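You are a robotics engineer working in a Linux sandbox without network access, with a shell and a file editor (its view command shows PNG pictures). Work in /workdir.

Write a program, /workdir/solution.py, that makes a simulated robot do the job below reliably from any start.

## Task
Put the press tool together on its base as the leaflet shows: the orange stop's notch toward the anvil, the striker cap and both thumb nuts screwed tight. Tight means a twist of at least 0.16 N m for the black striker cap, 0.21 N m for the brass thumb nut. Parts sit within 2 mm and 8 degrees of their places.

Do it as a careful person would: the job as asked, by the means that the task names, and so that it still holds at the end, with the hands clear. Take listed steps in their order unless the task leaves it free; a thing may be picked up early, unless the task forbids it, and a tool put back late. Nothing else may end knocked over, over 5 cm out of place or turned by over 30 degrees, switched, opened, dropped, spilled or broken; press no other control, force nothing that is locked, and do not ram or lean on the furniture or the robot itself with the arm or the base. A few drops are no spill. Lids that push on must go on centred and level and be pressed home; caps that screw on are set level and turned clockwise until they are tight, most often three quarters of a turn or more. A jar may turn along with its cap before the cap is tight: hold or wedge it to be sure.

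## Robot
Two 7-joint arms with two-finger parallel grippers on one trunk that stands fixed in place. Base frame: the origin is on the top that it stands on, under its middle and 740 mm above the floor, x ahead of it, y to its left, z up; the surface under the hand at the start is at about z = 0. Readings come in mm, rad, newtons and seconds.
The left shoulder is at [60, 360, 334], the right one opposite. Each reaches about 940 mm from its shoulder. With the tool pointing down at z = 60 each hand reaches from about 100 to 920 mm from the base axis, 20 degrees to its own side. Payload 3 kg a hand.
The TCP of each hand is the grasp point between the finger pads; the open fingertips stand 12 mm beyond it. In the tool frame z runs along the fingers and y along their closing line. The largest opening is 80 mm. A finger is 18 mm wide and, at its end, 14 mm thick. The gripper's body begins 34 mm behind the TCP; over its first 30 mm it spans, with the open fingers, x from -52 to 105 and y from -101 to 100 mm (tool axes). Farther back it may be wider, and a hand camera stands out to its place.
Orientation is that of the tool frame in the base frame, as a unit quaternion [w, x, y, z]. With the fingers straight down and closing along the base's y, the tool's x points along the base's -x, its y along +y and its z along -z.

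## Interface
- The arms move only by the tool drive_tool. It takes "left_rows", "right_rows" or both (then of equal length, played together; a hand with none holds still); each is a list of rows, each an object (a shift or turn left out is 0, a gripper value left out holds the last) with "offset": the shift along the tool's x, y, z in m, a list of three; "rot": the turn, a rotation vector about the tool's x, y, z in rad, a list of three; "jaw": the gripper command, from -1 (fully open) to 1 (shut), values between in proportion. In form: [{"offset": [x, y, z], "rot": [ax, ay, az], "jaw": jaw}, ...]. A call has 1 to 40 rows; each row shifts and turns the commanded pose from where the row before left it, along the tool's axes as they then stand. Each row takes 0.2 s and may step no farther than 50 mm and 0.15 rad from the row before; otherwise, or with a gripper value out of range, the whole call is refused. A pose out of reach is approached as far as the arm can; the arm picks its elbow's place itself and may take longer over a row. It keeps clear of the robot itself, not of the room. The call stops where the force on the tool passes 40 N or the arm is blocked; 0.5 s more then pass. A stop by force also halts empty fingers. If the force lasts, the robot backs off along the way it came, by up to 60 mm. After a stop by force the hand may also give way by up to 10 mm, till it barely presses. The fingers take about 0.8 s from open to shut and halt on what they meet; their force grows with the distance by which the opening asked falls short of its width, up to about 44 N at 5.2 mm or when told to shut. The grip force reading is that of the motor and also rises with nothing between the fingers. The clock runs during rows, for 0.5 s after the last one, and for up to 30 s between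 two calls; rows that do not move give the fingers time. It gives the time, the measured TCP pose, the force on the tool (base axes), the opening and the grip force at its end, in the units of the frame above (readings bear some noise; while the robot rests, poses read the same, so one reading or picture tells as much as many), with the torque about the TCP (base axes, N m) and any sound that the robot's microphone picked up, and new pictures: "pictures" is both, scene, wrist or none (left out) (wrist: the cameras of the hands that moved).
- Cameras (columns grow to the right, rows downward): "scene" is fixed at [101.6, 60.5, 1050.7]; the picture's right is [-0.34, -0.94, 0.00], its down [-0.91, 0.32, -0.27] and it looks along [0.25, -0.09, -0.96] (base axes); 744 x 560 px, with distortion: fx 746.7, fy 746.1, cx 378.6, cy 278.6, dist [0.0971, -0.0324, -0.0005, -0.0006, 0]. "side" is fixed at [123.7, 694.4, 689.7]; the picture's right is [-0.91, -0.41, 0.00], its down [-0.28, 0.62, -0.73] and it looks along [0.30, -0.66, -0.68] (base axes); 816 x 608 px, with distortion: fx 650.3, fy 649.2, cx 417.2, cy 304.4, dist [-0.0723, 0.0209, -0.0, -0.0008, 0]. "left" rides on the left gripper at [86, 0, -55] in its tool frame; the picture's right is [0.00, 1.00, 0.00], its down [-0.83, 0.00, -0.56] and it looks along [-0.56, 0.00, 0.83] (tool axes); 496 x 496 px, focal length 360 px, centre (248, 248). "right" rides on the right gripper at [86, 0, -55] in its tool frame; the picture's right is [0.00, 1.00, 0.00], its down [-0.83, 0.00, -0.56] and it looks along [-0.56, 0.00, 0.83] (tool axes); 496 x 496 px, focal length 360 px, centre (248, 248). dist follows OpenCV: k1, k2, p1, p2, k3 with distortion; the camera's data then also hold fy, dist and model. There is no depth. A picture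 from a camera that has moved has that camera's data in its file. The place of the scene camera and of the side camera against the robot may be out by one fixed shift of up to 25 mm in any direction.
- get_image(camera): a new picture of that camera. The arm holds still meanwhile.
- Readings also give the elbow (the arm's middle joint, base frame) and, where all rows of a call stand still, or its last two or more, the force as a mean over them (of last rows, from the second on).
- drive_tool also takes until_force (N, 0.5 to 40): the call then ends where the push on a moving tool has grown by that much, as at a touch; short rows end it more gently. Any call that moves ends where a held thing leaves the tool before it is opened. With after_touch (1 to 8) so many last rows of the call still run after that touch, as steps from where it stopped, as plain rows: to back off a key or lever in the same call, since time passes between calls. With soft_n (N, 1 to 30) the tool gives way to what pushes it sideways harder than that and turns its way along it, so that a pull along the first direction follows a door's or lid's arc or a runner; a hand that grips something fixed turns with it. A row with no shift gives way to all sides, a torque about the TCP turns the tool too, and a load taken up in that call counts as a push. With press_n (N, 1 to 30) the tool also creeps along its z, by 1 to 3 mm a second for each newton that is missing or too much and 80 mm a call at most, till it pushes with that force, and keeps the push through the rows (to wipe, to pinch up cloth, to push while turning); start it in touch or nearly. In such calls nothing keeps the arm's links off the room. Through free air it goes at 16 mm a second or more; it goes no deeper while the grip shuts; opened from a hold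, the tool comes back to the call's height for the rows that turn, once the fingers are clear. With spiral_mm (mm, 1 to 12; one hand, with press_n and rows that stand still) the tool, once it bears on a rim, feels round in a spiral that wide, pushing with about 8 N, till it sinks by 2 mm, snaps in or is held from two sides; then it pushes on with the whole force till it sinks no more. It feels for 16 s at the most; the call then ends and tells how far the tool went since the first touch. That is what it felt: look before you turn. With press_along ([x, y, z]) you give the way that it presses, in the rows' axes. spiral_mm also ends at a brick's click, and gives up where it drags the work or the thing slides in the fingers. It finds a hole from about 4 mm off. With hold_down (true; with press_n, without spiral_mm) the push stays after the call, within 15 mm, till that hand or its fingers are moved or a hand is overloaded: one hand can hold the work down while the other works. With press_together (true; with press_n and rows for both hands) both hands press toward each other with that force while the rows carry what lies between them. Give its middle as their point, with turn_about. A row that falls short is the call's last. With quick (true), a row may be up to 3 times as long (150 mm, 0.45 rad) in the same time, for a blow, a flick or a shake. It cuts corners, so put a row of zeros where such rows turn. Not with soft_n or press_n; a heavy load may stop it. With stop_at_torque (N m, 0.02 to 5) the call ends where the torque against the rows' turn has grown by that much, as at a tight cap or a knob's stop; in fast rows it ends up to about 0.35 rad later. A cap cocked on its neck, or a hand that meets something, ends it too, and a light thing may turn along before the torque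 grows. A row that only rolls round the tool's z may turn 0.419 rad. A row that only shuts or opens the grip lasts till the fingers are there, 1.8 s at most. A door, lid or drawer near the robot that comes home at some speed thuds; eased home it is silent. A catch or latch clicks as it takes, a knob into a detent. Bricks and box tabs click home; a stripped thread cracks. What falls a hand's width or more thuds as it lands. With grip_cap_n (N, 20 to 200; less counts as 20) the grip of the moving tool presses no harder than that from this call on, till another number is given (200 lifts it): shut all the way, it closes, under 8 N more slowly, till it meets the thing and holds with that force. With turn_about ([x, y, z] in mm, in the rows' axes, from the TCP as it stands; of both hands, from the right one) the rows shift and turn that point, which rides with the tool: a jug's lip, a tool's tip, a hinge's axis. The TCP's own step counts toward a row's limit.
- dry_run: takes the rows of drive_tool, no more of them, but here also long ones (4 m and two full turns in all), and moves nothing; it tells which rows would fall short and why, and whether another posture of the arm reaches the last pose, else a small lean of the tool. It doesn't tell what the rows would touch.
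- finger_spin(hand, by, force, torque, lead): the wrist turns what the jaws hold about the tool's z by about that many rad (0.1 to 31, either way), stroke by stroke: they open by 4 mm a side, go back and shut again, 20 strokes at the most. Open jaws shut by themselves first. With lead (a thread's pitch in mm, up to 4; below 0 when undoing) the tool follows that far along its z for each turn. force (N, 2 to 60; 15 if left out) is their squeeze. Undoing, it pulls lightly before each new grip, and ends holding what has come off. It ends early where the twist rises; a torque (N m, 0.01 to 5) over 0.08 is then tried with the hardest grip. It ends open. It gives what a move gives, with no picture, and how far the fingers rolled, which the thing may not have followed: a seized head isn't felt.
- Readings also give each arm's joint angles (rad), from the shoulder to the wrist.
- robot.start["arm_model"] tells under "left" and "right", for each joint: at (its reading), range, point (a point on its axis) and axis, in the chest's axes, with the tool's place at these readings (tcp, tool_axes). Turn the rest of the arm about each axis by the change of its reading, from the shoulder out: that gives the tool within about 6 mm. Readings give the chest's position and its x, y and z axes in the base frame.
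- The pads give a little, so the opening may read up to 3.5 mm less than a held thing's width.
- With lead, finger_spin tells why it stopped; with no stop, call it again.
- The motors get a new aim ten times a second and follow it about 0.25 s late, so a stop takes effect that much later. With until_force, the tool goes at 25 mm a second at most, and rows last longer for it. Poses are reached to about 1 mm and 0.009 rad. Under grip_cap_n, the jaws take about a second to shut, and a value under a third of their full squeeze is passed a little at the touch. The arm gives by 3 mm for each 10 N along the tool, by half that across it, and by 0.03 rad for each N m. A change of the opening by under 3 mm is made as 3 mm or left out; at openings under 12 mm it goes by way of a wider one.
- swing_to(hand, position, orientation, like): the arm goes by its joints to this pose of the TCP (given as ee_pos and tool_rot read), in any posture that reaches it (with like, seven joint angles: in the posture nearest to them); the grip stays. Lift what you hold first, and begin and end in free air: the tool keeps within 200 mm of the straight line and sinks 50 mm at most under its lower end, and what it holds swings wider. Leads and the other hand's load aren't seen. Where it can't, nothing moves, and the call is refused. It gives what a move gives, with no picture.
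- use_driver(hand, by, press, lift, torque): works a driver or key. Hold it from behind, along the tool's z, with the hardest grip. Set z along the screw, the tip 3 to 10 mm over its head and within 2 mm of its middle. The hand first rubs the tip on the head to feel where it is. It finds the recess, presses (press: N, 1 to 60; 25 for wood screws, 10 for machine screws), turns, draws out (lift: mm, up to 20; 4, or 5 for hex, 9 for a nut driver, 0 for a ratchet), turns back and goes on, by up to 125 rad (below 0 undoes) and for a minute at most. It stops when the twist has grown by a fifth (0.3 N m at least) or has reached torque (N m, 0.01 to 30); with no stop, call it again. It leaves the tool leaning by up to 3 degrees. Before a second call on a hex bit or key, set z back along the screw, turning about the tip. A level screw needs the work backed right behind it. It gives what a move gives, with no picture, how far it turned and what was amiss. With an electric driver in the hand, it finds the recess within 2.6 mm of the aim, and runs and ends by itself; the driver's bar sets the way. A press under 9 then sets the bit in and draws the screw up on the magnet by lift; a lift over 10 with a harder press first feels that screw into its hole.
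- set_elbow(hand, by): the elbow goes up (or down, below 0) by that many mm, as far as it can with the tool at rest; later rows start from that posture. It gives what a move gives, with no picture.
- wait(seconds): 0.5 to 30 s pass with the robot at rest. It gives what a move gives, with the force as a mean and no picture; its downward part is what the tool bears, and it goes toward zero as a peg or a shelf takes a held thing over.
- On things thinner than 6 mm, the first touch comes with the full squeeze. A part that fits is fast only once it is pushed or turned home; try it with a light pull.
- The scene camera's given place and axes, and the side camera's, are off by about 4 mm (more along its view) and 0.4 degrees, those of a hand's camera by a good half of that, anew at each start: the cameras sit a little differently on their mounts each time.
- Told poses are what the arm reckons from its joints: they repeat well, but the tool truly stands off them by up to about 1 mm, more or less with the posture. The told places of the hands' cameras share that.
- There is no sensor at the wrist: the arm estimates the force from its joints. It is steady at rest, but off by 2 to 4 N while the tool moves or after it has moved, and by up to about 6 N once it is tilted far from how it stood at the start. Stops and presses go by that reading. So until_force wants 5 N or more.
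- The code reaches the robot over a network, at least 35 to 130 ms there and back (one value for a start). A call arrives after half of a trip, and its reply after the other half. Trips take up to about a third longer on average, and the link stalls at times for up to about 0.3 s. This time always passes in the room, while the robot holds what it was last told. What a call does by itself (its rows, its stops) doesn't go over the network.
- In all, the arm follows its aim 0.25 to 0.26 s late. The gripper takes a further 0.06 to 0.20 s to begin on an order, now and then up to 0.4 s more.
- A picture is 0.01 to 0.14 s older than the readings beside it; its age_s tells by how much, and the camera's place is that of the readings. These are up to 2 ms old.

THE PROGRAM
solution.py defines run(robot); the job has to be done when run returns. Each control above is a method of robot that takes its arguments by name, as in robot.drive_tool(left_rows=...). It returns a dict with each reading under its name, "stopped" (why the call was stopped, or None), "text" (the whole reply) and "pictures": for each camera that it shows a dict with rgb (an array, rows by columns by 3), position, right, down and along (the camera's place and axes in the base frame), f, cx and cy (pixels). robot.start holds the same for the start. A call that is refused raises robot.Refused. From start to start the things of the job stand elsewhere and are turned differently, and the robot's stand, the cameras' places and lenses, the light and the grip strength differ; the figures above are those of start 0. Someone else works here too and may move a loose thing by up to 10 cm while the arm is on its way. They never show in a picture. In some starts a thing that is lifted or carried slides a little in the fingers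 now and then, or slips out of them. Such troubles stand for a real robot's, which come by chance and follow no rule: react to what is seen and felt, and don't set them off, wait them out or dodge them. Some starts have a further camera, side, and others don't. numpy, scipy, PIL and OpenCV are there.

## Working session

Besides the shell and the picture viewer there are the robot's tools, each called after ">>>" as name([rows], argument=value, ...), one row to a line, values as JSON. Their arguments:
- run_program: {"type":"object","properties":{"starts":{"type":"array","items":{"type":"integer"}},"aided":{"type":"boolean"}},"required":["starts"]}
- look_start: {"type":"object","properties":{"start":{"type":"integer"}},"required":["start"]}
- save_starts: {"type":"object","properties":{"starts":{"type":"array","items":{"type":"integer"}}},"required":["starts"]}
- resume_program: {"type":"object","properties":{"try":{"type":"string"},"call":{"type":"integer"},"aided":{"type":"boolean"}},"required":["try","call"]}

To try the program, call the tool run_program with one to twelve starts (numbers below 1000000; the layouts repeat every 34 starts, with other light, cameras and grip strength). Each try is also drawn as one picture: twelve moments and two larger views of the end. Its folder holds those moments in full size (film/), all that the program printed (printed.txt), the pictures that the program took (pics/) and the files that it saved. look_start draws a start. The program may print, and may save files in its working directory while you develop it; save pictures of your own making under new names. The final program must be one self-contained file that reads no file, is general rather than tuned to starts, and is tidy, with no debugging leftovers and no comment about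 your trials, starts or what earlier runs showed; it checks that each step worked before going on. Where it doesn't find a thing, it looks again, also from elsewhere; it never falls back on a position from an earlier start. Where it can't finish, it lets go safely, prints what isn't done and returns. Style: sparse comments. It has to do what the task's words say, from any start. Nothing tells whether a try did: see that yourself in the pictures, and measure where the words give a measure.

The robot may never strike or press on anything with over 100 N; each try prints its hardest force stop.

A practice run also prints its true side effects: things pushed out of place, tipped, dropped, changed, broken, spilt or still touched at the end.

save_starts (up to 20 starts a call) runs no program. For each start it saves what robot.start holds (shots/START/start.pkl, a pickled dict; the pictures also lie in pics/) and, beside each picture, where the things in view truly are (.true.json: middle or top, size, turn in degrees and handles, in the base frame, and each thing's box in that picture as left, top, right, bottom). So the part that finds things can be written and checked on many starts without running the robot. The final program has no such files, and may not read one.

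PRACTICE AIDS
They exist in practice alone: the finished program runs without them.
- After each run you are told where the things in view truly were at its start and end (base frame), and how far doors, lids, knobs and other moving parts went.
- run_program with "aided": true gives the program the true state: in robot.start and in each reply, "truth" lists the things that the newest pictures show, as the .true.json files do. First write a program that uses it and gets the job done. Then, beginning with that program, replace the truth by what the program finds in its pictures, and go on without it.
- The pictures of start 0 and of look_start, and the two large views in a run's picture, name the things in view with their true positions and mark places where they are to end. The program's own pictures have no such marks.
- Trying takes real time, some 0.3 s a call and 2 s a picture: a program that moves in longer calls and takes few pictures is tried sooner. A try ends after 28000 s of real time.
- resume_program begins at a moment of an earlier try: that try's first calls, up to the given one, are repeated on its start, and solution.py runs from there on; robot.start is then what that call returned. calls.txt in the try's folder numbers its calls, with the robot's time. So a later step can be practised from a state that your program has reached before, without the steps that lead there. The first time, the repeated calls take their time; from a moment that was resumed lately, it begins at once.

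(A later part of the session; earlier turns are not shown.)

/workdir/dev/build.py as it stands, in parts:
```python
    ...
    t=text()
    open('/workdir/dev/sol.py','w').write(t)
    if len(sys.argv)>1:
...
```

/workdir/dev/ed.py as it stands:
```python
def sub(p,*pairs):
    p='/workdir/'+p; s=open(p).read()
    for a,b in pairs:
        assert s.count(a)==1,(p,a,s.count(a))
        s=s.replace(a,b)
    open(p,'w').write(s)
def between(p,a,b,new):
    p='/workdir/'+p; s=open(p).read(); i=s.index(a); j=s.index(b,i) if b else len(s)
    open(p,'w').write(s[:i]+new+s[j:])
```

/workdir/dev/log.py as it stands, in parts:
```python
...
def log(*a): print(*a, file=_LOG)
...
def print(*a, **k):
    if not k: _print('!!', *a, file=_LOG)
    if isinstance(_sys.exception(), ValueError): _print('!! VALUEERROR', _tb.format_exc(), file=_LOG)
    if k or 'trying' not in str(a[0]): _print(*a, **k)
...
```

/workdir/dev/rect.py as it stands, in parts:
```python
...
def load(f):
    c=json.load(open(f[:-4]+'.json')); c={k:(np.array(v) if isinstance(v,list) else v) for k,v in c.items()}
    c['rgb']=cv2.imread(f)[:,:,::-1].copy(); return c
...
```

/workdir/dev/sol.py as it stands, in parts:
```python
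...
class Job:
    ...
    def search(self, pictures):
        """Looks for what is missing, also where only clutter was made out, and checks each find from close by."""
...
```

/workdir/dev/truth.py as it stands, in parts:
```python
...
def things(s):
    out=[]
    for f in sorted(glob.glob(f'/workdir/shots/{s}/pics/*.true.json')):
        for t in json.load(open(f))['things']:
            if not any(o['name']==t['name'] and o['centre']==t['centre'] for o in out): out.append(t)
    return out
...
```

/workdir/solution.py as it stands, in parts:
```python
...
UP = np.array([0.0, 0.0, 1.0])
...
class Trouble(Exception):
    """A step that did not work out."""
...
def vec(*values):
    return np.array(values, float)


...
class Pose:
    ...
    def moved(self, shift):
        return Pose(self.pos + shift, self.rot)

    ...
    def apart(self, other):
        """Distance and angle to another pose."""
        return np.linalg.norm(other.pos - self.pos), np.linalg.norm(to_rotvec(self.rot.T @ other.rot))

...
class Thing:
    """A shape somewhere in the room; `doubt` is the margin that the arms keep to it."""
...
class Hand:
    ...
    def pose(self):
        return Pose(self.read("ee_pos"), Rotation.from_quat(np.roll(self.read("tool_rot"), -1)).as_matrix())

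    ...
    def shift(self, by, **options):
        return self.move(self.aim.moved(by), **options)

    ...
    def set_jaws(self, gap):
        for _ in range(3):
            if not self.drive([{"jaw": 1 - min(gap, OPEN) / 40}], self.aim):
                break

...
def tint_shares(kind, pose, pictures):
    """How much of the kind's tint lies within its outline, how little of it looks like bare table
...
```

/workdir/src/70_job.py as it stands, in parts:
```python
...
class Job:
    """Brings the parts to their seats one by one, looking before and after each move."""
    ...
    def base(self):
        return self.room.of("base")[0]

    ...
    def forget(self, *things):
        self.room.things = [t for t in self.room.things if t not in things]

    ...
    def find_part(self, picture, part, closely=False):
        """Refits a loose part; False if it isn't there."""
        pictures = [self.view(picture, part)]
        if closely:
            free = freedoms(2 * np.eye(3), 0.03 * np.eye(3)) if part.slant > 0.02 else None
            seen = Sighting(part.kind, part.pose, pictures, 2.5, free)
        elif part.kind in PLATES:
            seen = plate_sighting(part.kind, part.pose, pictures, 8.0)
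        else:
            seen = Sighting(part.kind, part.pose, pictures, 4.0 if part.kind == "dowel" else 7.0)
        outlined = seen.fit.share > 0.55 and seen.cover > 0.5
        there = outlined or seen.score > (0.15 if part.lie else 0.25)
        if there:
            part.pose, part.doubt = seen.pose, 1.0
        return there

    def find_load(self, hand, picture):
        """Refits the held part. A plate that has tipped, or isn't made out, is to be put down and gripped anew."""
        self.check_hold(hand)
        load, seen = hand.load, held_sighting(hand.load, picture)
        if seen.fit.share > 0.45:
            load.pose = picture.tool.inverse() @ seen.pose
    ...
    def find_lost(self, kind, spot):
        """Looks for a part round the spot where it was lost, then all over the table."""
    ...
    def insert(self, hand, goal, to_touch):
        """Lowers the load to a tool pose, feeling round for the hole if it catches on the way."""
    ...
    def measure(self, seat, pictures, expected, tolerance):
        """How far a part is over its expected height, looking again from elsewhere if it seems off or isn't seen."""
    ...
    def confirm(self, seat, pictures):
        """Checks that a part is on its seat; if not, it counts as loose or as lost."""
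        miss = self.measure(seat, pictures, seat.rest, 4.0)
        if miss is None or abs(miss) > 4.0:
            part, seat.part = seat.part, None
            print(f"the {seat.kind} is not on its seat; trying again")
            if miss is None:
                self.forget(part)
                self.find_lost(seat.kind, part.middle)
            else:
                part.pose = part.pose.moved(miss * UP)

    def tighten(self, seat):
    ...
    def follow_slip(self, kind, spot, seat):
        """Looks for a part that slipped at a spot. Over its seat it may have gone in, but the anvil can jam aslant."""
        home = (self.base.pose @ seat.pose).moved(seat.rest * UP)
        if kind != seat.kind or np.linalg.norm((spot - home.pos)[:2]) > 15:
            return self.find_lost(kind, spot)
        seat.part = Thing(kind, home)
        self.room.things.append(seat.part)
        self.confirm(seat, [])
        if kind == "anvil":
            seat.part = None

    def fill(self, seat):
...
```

View /workdir/view/a.png

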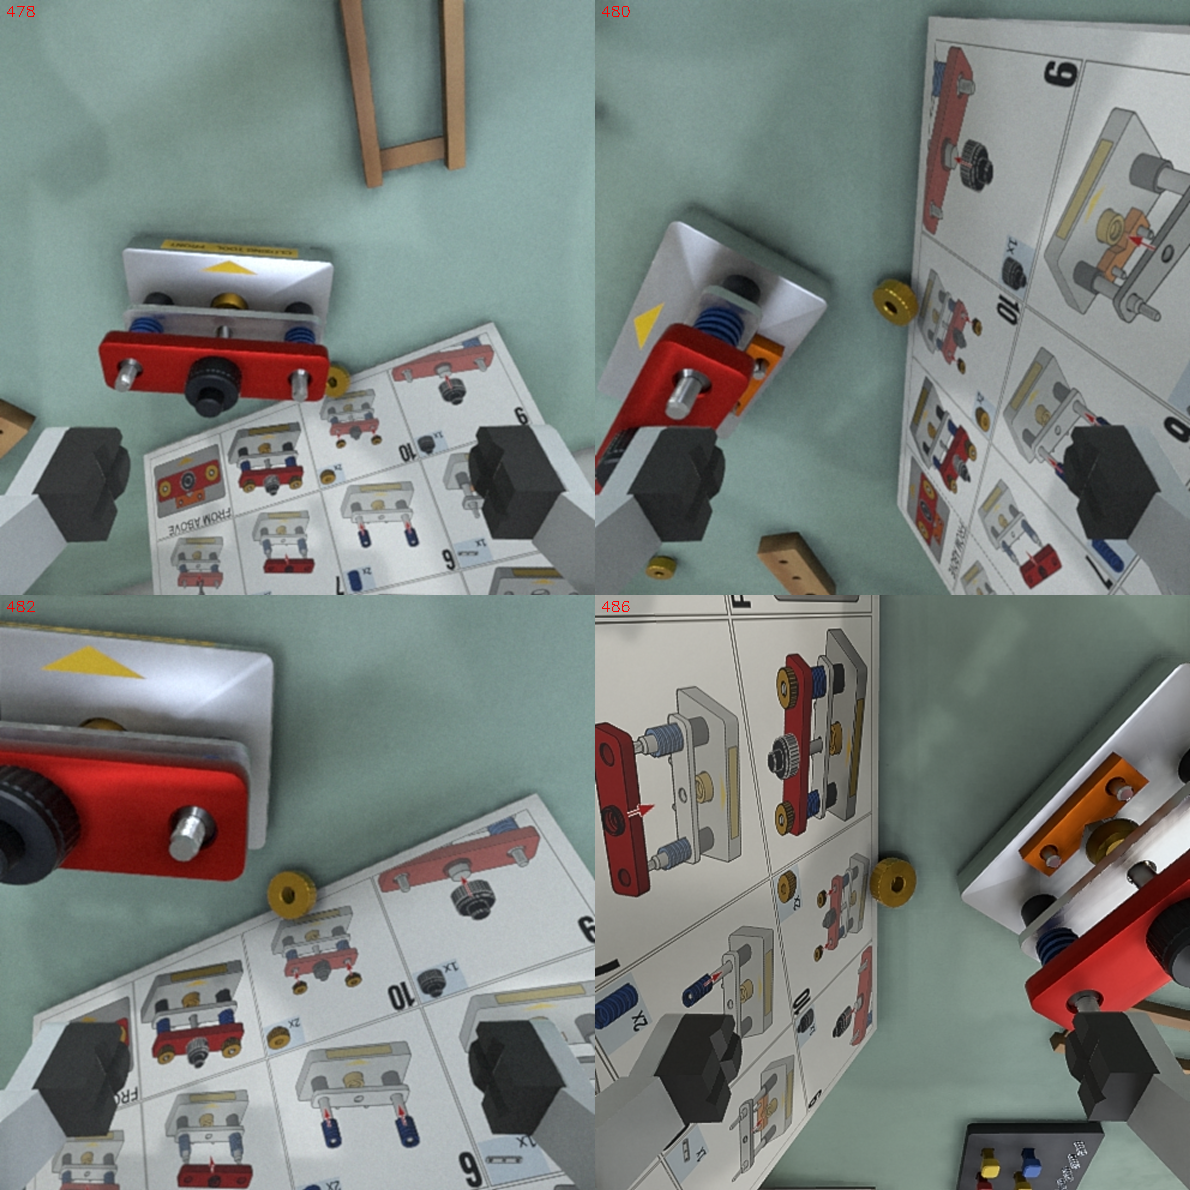

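```bash
cd /workdir; for k in anvil dowel stop collar stripper spring plate punch cap nut; do grep -h "height_over_seat.* <$k" runs/02[6-9]*/log.txt runs/03[01]*/log.txt | python3 -c "
import sys,re,numpy as np
r=[]
for l in sys.stdin:
    m=re.search(r'-> (\S+) <.*? sh([\d.]+) n(\d+) t([\d.]+).*?true tilt (\S+?)>',l)
    if m and m[1]!='None': r.append((float(m[1]),float(m[2]),float(m[4]),float(m[5]) if m[5]!='None' else 0))
r=np.array(r); np.set_printoptions(precision=2,suppress=True)
print('$k',len(r),'h',np.percentile(r[:,0],[0,5,50,95,100]),'sh',np.percentile(r[:,1],[0,2,5,10,50]),'tilt max',r[:,3].max())
"; done; grep -h "height_over_seat.* <anvil" runs/02[6-9]*/log.txt runs/03[012]*/log.txt | awk '{for(i=1;i<=NF;i++) if($i~/^sh/){print $i, $0; break}}' | sort | head -8 | cut -c1-150
```

```text
anvil 43 h [-0.41 -0.36  0.11  0.67  2.45] sh [0.37 0.65 0.72 0.76 0.89] tilt max 17.0
dowel 84 h [-2.08 -1.71 -0.59  0.48  1.71] sh [0.38 0.41 0.46 0.5  0.63] tilt max 180.0
stop 40 h [-1.1  -0.74 -0.06  0.26  0.5 ] sh [0.66 0.82 0.9  0.94 0.99] tilt max 0.0
collar 79 h [-1.7  -1.25  0.1   0.97  1.44] sh [0.52 0.63 0.68 0.73 0.9 ] tilt max 180.0
stripper 38 h [-0.78 -0.52  0.12  0.76  1.05] sh [0.74 0.75 0.82 0.84 0.9 ] tilt max 0.0
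spring 77 h [-2.14 -1.84 -1.08 -0.27  0.84] sh [0.63 0.71 0.84 0.89 1.  ] tilt max 180.0
plate 38 h [-1.24 -0.71 -0.16  0.36  0.4 ] sh [0.66 0.7  0.74 0.75 0.8 ] tilt max 0.0
punch 42 h [-0.45 -0.28  0.61  6.96 10.32] sh [0.58 0.6  0.63 0.66 0.78] tilt max 0.0
cap 76 h [-2.17 -1.98 -0.09  4.04  4.41] sh [0.47 0.56 0.58 0.61 0.72] tilt max 0.0
nut 145 h [-1.   -0.83  0.68  9.28  9.67] sh [0.69 0.71 0.74 0.77 0.86] tilt max 0.0
sh0.37 < height_over_seat -> 2.45 <anvil [185.4 116.6  27.6] tilt 0 s0.37 sh0.37 n60 t0.79 c0.42 err [-0.6 -1.4 -1.4] true tilt 17> <anvil [185.4 116.
sh0.37 < height_over_seat -> 3.66 <anvil [305.9  30.   29.3] tilt 0 s0.37 sh0.37 n62 t0.78 c0.40 err [ 0.9 -0.  -0.7] true tilt 31> <anvil [305.6  30.
sh0.58 < height_over_seat -> 3.41 <anvil [340.5 -65.5  28.4] tilt 0 s0.56 sh0.58 n62 t0.76 c0.40 err [ 0.5 -0.5  0.4] true tilt 16> <anvil [340.5 -65.
sh0.70 < height_over_seat -> 0.13 <anvil [341.4 -65.9  25.2] tilt 0 s0.70 sh0.70 n69 t0.99 c0.40 err [0.4 0.1 0.2] true tilt 0> <anvil [341.3 -65.9  2
sh0.72 < height_over_seat -> -0.23 <anvil [ 309.4 -248.3   24.9] tilt 0 s0.72 sh0.72 n76 t1.00 c0.40 err [ 0.4 -0.3 -0.1] true tilt 0> <anvil [ 309.4 
sh0.73 < height_over_seat -> 0.12 <anvil [235.5 -71.9  25.1] tilt 0 s0.73 sh0.73 n60 t0.87 c0.40 err [-0.5 -0.9  0.1] true tilt 0> <anvil [235.5 -71.9
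sh0.75 < height_over_seat -> -0.30 <anvil [ 315.5 -113.1   24.7] tilt 0 s0.75 sh0.75 n76 t0.99 c0.40 err [-0.5 -0.1 -0.3] true tilt 0> <anvil [ 315.6 
sh0.79 < height_over_seat -> -0.11 <anvil [235.9 -71.8  24.9] tilt 0 s0.79 sh0.79 n60 t0.88 c0.40 err [-0.1 -0.8 -0.1] true tilt 0> <anvil [235.9 -71.
```

```bash
cd /workdir; cat > /tmp/e.py <<'EOF'
import sys; sys.path.insert(0,'/workdir/dev')
from ed import *
p='/workdir/src/70_job.py'
sub(p,
('''        if there:
            part.pose, part.doubt = seen.pose, 1.0
        return there
''','''        if there:
            part.pose, part.doubt = seen.pose, 1.0
        return there or self.in_pocket(part, pictures)

    def in_pocket(self, part, pictures):
        """Whether this is the anvil in its pocket, going by colour alone: it can jam aslant there."""
        home = self.base.pose @ self.seats[0].pose
        return part.kind == "anvil" and home.apart(part.pose)[0] < 15 and tint_shares(part.kind, home, pictures)[0] > 0.55
'''),
('''        miss = self.measure(seat, pictures, seat.rest, 4.0)
        if miss is None or abs(miss) > 4.0:
            part, seat.part = seat.part, None
            print(f"the {seat.kind} is not on its seat; trying again")
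            if miss is None:
                self.forget(part)
                self.find_lost(seat.kind, part.middle)
            else:
                part.pose = part.pose.moved(miss * UP)
''','''        tolerance = 1.5 if seat.kind == "anvil" else 4.0
        miss = self.measure(seat, pictures, seat.rest, tolerance)
        if miss is None or abs(miss) > tolerance:
            part, seat.part = seat.part, None
            print(f"the {seat.kind} is not on its seat; trying again")
            part.pose = part.pose.moved((miss or 0) * UP)
            if miss is None and seat.kind != "anvil":
                self.forget(part)
                self.find_lost(seat.kind, part.middle)
'''),
('''        """Looks for a part that slipped at a spot. Over its seat it may have gone in, but the anvil can jam aslant."""''',
 '''        """Looks for a part that slipped at a spot. Over its seat it may have gone in; the anvil is set anew even so."""'''),
('''        seat.part = Thing(kind, home)
        self.room.things.append(seat.part)
        self.confirm(seat, [])
        if kind == "anvil":
            seat.part = None
''','''        part = Thing(kind, home)
        self.room.things.append(part)
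        if kind != "anvil":
            seat.part = part
            self.confirm(seat, [])
'''))
EOF
python3 /tmp/e.py
cat > dev/drop4.py <<'EOF'
_ins = Job.insert
_DROPPED = collections.Counter()
def _ins2(job, hand, goal, to_touch):
    seat = next(s for s in job.seats if not s.done)
    if _DROPPED[seat] < 4:
        _DROPPED[seat] += 1
        rng = np.random.default_rng(int(abs(hand.pose.pos[0]) * 10) + _DROPPED[seat] - 1)
        a = rng.uniform(0, 6.3); r = rng.uniform(1.5, 4.5)
        hand.shift(vec(r * np.cos(a), r * np.sin(a), rng.uniform(0, 14)))
        hand.set_jaws(min(hand.load.width + 12, 80)); hand.shift(25 * UP); hand.set_jaws(0); log('DROP', seat.kind, hand.pose.pos, r)
        hand.shift(-0.1 * UP)
        raise Trouble('dropped on purpose')
    return _ins(job, hand, goal, to_touch)
Job.insert = _ins2
_ls = leaflet_seats
def leaflet_seats(): return _ls()[:1]
EOF
python3 dev/build.py dev/log.py dev/drop4.py; cat dev/build.py; tail -5 solution.py
```

```text
import glob,sys
def text(skip=()): return ''.join(open(f).read() for f in sorted(glob.glob('/workdir/src/*.py')) if not any(k in f for k in skip))
if __name__=='__main__':
    t=text()
    open('/workdir/dev/sol.py','w').write(t)
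    if len(sys.argv)>1:
        for f in sys.argv[1:]:
            if f!='final': t+='\n'+open(f).read()
        open('/workdir/solution.py','w').write(t)
        raise Trouble('dropped on purpose')
    return _ins(job, hand, goal, to_touch)
Job.insert = _ins2
_ls = leaflet_seats
def leaflet_seats(): return _ls()[:1]Traceback (most recent call last):
  File "/tmp/e.py", line 4, in <module>
    sub(p,
    ~~~^^^
    ('''        if there:
    ^^^^^^^^^^^^^^^^^^^^^
    ...<41 lines>...
                self.confirm(seat, [])
                ^^^^^^^^^^^^^^^^^^^^^^
    '''))
    ^^^^^
  File "/workdir/dev/ed.py", line 2, in sub
    p='/workdir/'+p; s=open(p).read()
                       ~~~~^^^
FileNotFoundError: [Errno 2] No such file or directory: '/workdir//workdir/src/70_job.py'
```

>>> run_program(starts=[207,233,205,215], aided=true)

```text
start 207: the program ran to its end; ended at 361 s after 147 calls; force stops 0; side effects: none; picture: runs/033_start207/film.png
truly, at the start (base frame, mm): press tool base middle [306.0, 30.0, 61.0], turned -89.0 degrees; brass anvil middle [76.0, -118.0, 11.0], turned 47.0 degrees; steel dowel middle [466.0, -138.0, 23.0], turned -86.0 degrees; steel dowel middle [469.0, -178.0, 23.0], turned -86.0 degrees; orange back stop middle [108.0, 178.0, 6.0], turned -173.0 degrees; black stop collar middle [157.0, -261.0, 13.0], turned -48.0 degrees; blue die spring middle [343.0, 185.0, 16.0], turned 134.0 degrees; black stop collar middle [368.0, -115.0, 13.0], turned 102.0 degrees; blue die spring middle [150.0, -28.0, 16.0], turned 58.0 degrees; silver stripper plate middle [379.0, 365.0, 18.0], turned -97.0 degrees; red top plate middle [506.0, 415.0, 20.0], turned 96.0 degrees; steel punch middle [342.0, -223.0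, 34.0], turned -20.0 degrees; black striker cap middle [217.0, -120.0, 16.0], turned -135.0 degrees; brass thumb nut middle [277.0, -203.0, 8.0], turned 173.0 degrees; brass thumb nut middle [404.0, 113.0, 8.0], turned 47.0 degrees; press tool leaflet middle [610.0, 58.0, 133.0], turned -90.0 degrees
truly, at the end (base frame, mm): press tool base middle [306.0, 30.0, 61.0], turned -89.0 degrees; brass anvil middle [306.0, 30.0, 31.0], turned 144.0 degrees; steel dowel middle [466.0, -138.0, 23.0], turned -86.0 degrees; steel dowel middle [469.0, -178.0, 23.0], turned -86.0 degrees; orange back stop middle [108.0, 178.0, 6.0], turned -173.0 degrees; black stop collar middle [157.0, -261.0, 13.0], turned -48.0 degrees; blue die spring middle [343.0, 185.0, 16.0], turned 134.0 degrees; black stop collar middle [368.0, -115.0, 13.0], turned 102.0 degrees; blue die spring middle [150.0, -28.0, 16.0], turned 58.0 degrees; silver stripper plate middle [379.0, 365.0, 18.0], turned -97.0 degrees; red top plate middle [506.0, 415.0, 20.0], turned 96.0 degrees; steel punch middle [342.0, -223.0, 34.0], turned -20.0 degrees; black striker cap middle [217.0, -120.0, 16.0], turned -135.0 degrees; brass thumb nut middle [277.0, -203.0, 8.0], turned 173.0 degrees; brass thumb nut middle [404.0, 113.0, 8.0], turned 47.0 degrees
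Giving up: the anvil was not found
Not done: anvil

start 233: the program ran to its end; ended at 546 s after 233 calls; force stops 0; side effects: none; picture: runs/033_start233/film.png
truly, at the start (base frame, mm): press tool base middle [341.0, -65.0, 61.0], turned -125.0 degrees; brass anvil middle [320.0, -199.0, 11.0], turned -178.0 degrees; steel dowel middle [352.0, -381.0, 23.0], turned -76.0 degrees; steel dowel middle [361.0, -420.0, 23.0], turned -76.0 degrees; orange back stop middle [201.0, -17.0, 6.0], turned 65.0 degrees; black stop collar middle [141.0, -253.0, 13.0], turned -87.0 degrees; blue die spring middle [124.0, -198.0, 16.0], turned 146.0 degrees; black stop collar middle [264.0, -343.0, 13.0], turned 119.0 degrees; blue die spring middle [502.0, -484.0, 16.0], turned -107.0 degrees; silver stripper plate middle [167.0, 165.0, 18.0], turned -104.0 degrees; red top plate middle [292.0, 213.0, 19.0], turned -125.0 degrees; steel punch middle [400.0, -571.0, 34.0], turned 180.0 degrees; black striker cap middle [416.0, -225.0, 16.0], turned 4.0 degrees; brass thumb nut middle [517.0, -428.0, 8.0], turned -103.0 degrees; brass thumb nut middle [200.0, -417.0, 8.0], turned 74.0 degrees; press tool leaflet middle [577.0, -84.0, 133.0], turned -91.0 degrees
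truly, at the end (base frame, mm): press tool base middle [341.0, -65.0, 61.0], turned -125.0 degrees; brass anvil middle [343.0, -65.0, 30.0], turned -154.0 degrees; steel dowel middle [352.0, -381.0, 23.0], turned -76.0 degrees; steel dowel middle [361.0, -420.0, 23.0], turned -76.0 degrees; orange back stop middle [201.0, -17.0, 6.0], turned 65.0 degrees; black stop collar middle [141.0, -253.0, 13.0], turned -87.0 degrees; blue die spring middle [124.0, -198.0, 16.0], turned 146.0 degrees; black stop collar middle [264.0, -343.0, 13.0], turned 119.0 degrees; blue die spring middle [502.0, -484.0, 16.0], turned -107.0 degrees; silver stripper plate middle [167.0, 165.0, 18.0], turned -104.0 degrees; red top plate middle [292.0, 213.0, 19.0], turned -125.0 degrees; steel punch middle [400.0, -571.0, 34.0], turned 180.0 degrees; black striker cap middle [416.0, -225.0, 16.0], turned 4.0 degrees; brass thumb nut middle [517.0, -428.0, 8.0], turned -103.0 degrees; brass thumb nut middle [200.0, -417.0, 8.0], turned 74.0 degrees
Giving up: the anvil was not found
Not done: anvil

start 205: the program ran to its end; ended at 715 s after 303 calls; force stops 0; side effects: none; picture: runs/033_start205/film.png
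truly, at the start (base frame, mm): press tool base middle [187.0, 117.0, 61.0], turned -39.0 degrees; brass anvil middle [281.0, -141.0, 11.0], turned -52.0 degrees; steel dowel middle [372.0, -169.0, 23.0], turned -106.0 degrees; steel dowel middle [361.0, -208.0, 23.0], turned -106.0 degrees; orange back stop middle [300.0, -19.0, 6.0], turned 11.0 degrees; black stop collar middle [160.0, -219.0, 13.0], turned -56.0 degrees; blue die spring middle [212.0, -149.0, 16.0], turned -93.0 degrees; black stop collar middle [173.0, -35.0, 13.0], turned -113.0 degrees; blue die spring middle [252.0, -213.0, 16.0], turned 132.0 degrees; silver stripper plate middle [358.0, 346.0, 18.0], turned -94.0 degrees; red top plate middle [463.0, 404.0, 20.0], turned -87.0 degrees; steel punch middle [395.0, -61.0, 34.0], turned -45.0 degrees; black striker cap middle [275.0, -352.0, 16.0], turned 29.0 degrees; brass thumb nut middle [449.0, -294.0, 8.0], turned -152.0 degrees; brass thumb nut middle [444.0, -204.0, 8.0], turned 34.0 degrees; press tool leaflet middle [590.0, -47.0, 133.0], turned -88.0 degrees
truly, at the end (base frame, mm): press tool base middle [187.0, 117.0, 61.0], turned -39.0 degrees; brass anvil middle [187.0, 117.0, 31.0], turned 95.0 degrees; steel dowel middle [372.0, -169.0, 23.0], turned -106.0 degrees; steel dowel middle [361.0, -208.0, 23.0], turned -106.0 degrees; orange back stop middle [300.0, -19.0, 6.0], turned 11.0 degrees; black stop collar middle [160.0, -219.0, 13.0], turned -56.0 degrees; blue die spring middle [212.0, -149.0, 16.0], turned -93.0 degrees; black stop collar middle [173.0, -35.0, 13.0], turned -113.0 degrees; blue die spring middle [252.0, -213.0, 16.0], turned 132.0 degrees; silver stripper plate middle [358.0, 346.0, 18.0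], turned -94.0 degrees; red top plate middle [463.0, 404.0, 20.0], turned -87.0 degrees; steel punch middle [395.0, -61.0, 34.0], turned -45.0 degrees; black striker cap middle [275.0, -352.0, 16.0], turned 29.0 degrees; brass thumb nut middle [449.0, -294.0, 8.0], turned -152.0 degrees; brass thumb nut middle [444.0, -204.0, 8.0], turned 34.0 degrees
Giving up: the anvil was not found
Not done: anvil

start 215: the program ran to its end; ended at 321 s after 167 calls; force stops 0; side effects: none; picture: runs/033_start215/film.png
truly, at the start (base frame, mm): press tool base middle [339.0, -436.0, 61.0], turned -88.0 degrees; brass anvil middle [240.0, -387.0, 11.0], turned -79.0 degrees; steel dowel middle [339.0, -677.0, 23.0], turned -86.0 degrees; steel dowel middle [342.0, -717.0, 23.0], turned -86.0 degrees; orange back stop middle [233.0, -49.0, 6.0], turned 17.0 degrees; black stop collar middle [431.0, -712.0, 13.0], turned 174.0 degrees; blue die spring middle [125.0, -760.0, 16.0], turned 179.0 degrees; black stop collar middle [103.0, -584.0, 13.0], turned -117.0 degrees; blue die spring middle [390.0, -290.0, 16.0], turned -150.0 degrees; silver stripper plate middle [240.0, -186.0, 18.0], turned -95.0 degrees; red top plate middle [413.0, -176.0, 23.0], turned -168.0 degrees; steel punch middle [302.0, -593.0, 34.0], turned 72.0 degrees; black striker cap middle [118.0, -668.0, 16.0], turned -78.0 degrees; brass thumb nut middle [209.0, -476.0, 8.0], turned 132.0 degrees; brass thumb nut middle [187.0, -875.0, 8.0], turned 166.0 degrees; yellow flat plunger middle [368.0, 37.0, 21.0], turned -90.0 degrees
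truly, at the end (base frame, mm): press tool base middle [339.0, -436.0, 61.0], turned -88.0 degrees; brass anvil middle [339.0, -436.0, 25.0], turned -94.0 degrees; steel dowel middle [339.0, -677.0, 23.0], turned -86.0 degrees; steel dowel middle [342.0, -717.0, 23.0], turned -86.0 degrees; orange back stop middle [233.0, -49.0, 6.0], turned 17.0 degrees; black stop collar middle [431.0, -712.0, 13.0], turned 174.0 degrees; blue die spring middle [125.0, -760.0, 16.0], turned 179.0 degrees; blue die spring middle [390.0, -290.0, 16.0], turned -150.0 degrees; silver stripper plate middle [240.0, -186.0, 18.0], turned -95.0 degrees; red top plate middle [413.0, -176.0, 23.0], turned -168.0 degrees; steel punch middle [302.0, -593.0, 34.0], turned 72.0 degrees; black striker cap middle [118.0, -668.0, 16.0], turned -78.0 degrees; brass thumb nut middle [209.0, -476.0, 8.0], turned 132.0 degrees; brass thumb nut middle [187.0, -875.0, 8.0], turned 166.0 degrees
The press tool is together.
```

```bash
cd /workdir; sed -i "s#p='/workdir/src/70_job.py'#p='src/70_job.py'#" /tmp/e.py; python3 /tmp/e.py && python3 dev/build.py dev/log.py dev/drop4.py; grep -c in_pocket solution.py
```

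```text
2
```

>>> run_program(starts=[207,233,205], aided=true)

```text
start 207: the program ran to its end; ended at 363 s after 215 calls; force stops 3, the hardest at 41 N; side effects: none; picture: runs/034_start207/film.png
truly, at the start (base frame, mm): press tool base middle [306.0, 30.0, 61.0], turned -89.0 degrees; brass anvil middle [76.0, -118.0, 11.0], turned 47.0 degrees; steel dowel middle [466.0, -138.0, 23.0], turned -86.0 degrees; steel dowel middle [469.0, -178.0, 23.0], turned -86.0 degrees; orange back stop middle [108.0, 178.0, 6.0], turned -173.0 degrees; black stop collar middle [157.0, -261.0, 13.0], turned -48.0 degrees; blue die spring middle [343.0, 185.0, 16.0], turned 134.0 degrees; black stop collar middle [368.0, -115.0, 13.0], turned 102.0 degrees; blue die spring middle [150.0, -28.0, 16.0], turned 58.0 degrees; silver stripper plate middle [379.0, 365.0, 18.0], turned -97.0 degrees; red top plate middle [506.0, 415.0, 20.0], turned 96.0 degrees; steel punch middle [342.0, -223.0, 34.0], turned -20.0 degrees; black striker cap middle [217.0, -120.0, 16.0], turned -135.0 degrees; brass thumb nut middle [277.0, -203.0, 8.0], turned 173.0 degrees; brass thumb nut middle [404.0, 113.0, 8.0], turned 47.0 degrees; press tool leaflet middle [610.0, 58.0, 133.0], turned -90.0 degrees
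truly, at the end (base frame, mm): press tool base middle [306.0, 30.0, 61.0], turned -89.0 degrees; brass anvil middle [306.0, 30.0, 25.0], turned -148.0 degrees; steel dowel middle [466.0, -138.0, 23.0], turned -86.0 degrees; steel dowel middle [469.0, -178.0, 23.0], turned -86.0 degrees; orange back stop middle [108.0, 178.0, 6.0], turned -173.0 degrees; black stop collar middle [157.0, -261.0, 13.0], turned -48.0 degrees; blue die spring middle [343.0, 185.0, 16.0], turned 134.0 degrees; black stop collar middle [368.0, -115.0, 13.0], turned 102.0 degrees; blue die spring middle [150.0, -28.0, 16.0], turned 58.0 degrees; silver stripper plate middle [379.0, 365.0, 18.0], turned -97.0 degrees; red top plate middle [506.0, 415.0, 20.0], turned 96.0 degrees; steel punch middle [342.0, -223.0, 34.0], turned -20.0 degrees; black striker cap middle [217.0, -120.0, 16.0], turned -135.0 degrees; brass thumb nut middle [277.0, -203.0, 8.0], turned 173.0 degrees; brass thumb nut middle [404.0, 113.0, 8.0], turned 47.0 degrees
The press tool is together.

start 233: the program ran to its end; ended at 305 s after 176 calls; force stops 1, the hardest at 58 N; side effects: none; picture: runs/034_start233/film.png
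truly, at the start (base frame, mm): press tool base middle [341.0, -65.0, 61.0], turned -125.0 degrees; brass anvil middle [320.0, -199.0, 11.0], turned -178.0 degrees; steel dowel middle [352.0, -381.0, 23.0], turned -76.0 degrees; steel dowel middle [361.0, -420.0, 23.0], turned -76.0 degrees; orange back stop middle [201.0, -17.0, 6.0], turned 65.0 degrees; black stop collar middle [141.0, -253.0, 13.0], turned -87.0 degrees; blue die spring middle [124.0, -198.0, 16.0], turned 146.0 degrees; black stop collar middle [264.0, -343.0, 13.0], turned 119.0 degrees; blue die spring middle [502.0, -484.0, 16.0], turned -107.0 degrees; silver stripper plate middle [167.0, 165.0, 18.0], turned -104.0 degrees; red top plate middle [292.0, 213.0, 19.0], turned -125.0 degrees; steel punch middle [400.0, -571.0, 34.0], turned 180.0 degrees; black striker cap middle [416.0, -225.0, 16.0], turned 4.0 degrees; brass thumb nut middle [517.0, -428.0, 8.0], turned -103.0 degrees; brass thumb nut middle [200.0, -417.0, 8.0], turned 74.0 degrees; press tool leaflet middle [577.0, -84.0, 133.0], turned -91.0 degrees
truly, at the end (base frame, mm): press tool base middle [349.0, -65.0, 61.0], turned -120.0 degrees; brass anvil middle [349.0, -64.0, 25.0], turned -62.0 degrees; steel dowel middle [352.0, -381.0, 23.0], turned -76.0 degrees; steel dowel middle [361.0, -420.0, 23.0], turned -76.0 degrees; orange back stop middle [201.0, -17.0, 6.0], turned 65.0 degrees; black stop collar middle [141.0, -253.0, 13.0], turned -87.0 degrees; blue die spring middle [124.0, -198.0, 16.0], turned 146.0 degrees; black stop collar middle [264.0, -343.0, 13.0], turned 119.0 degrees; blue die spring middle [502.0, -484.0, 16.0], turned -107.0 degrees; silver stripper plate middle [167.0, 165.0, 18.0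], turned -104.0 degrees; red top plate middle [292.0, 213.0, 19.0], turned -125.0 degrees; steel punch middle [400.0, -571.0, 34.0], turned 180.0 degrees; black striker cap middle [416.0, -225.0, 16.0], turned 4.0 degrees; brass thumb nut middle [517.0, -428.0, 8.0], turned -103.0 degrees; brass thumb nut middle [200.0, -417.0, 8.0], turned 74.0 degrees
The press tool is together.

start 205: the program ran to its end; ended at 554 s after 305 calls; force stops 0; side effects: none; picture: runs/034_start205/film.png
truly, at the start (base frame, mm): press tool base middle [187.0, 117.0, 61.0], turned -39.0 degrees; brass anvil middle [281.0, -141.0, 11.0], turned -52.0 degrees; steel dowel middle [372.0, -169.0, 23.0], turned -106.0 degrees; steel dowel middle [361.0, -208.0, 23.0], turned -106.0 degrees; orange back stop middle [300.0, -19.0, 6.0], turned 11.0 degrees; black stop collar middle [160.0, -219.0, 13.0], turned -56.0 degrees; blue die spring middle [212.0, -149.0, 16.0], turned -93.0 degrees; black stop collar middle [173.0, -35.0, 13.0], turned -113.0 degrees; blue die spring middle [252.0, -213.0, 16.0], turned 132.0 degrees; silver stripper plate middle [358.0, 346.0, 18.0], turned -94.0 degrees; red top plate middle [463.0, 404.0, 20.0], turned -87.0 degrees; steel punch middle [395.0, -61.0, 34.0], turned -45.0 degrees; black striker cap middle [275.0, -352.0, 16.0], turned 29.0 degrees; brass thumb nut middle [449.0, -294.0, 8.0], turned -152.0 degrees; brass thumb nut middle [444.0, -204.0, 8.0], turned 34.0 degrees; press tool leaflet middle [590.0, -47.0, 133.0], turned -88.0 degrees
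truly, at the end (base frame, mm): press tool base middle [187.0, 117.0, 61.0], turned -39.0 degrees; brass anvil middle [186.0, 117.0, 25.0], turned 126.0 degrees; steel dowel middle [372.0, -169.0, 23.0], turned -106.0 degrees; steel dowel middle [361.0, -208.0, 23.0], turned -106.0 degrees; orange back stop middle [300.0, -19.0, 6.0], turned 11.0 degrees; black stop collar middle [160.0, -219.0, 13.0], turned -56.0 degrees; blue die spring middle [212.0, -149.0, 16.0], turned -93.0 degrees; black stop collar middle [173.0, -35.0, 13.0], turned -113.0 degrees; blue die spring middle [252.0, -213.0, 16.0], turned 132.0 degrees; silver stripper plate middle [358.0, 346.0, 18.0], turned -94.0 degrees; red top plate middle [463.0, 404.0, 20.0], turned -87.0 degrees; steel punch middle [395.0, -61.0, 34.0], turned -45.0 degrees; black striker cap middle [275.0, -352.0, 16.0], turned 29.0 degrees; brass thumb nut middle [449.0, -294.0, 8.0], turned -152.0 degrees; brass thumb nut middle [444.0, -204.0, 8.0], turned 34.0 degrees
The press tool is together.
```

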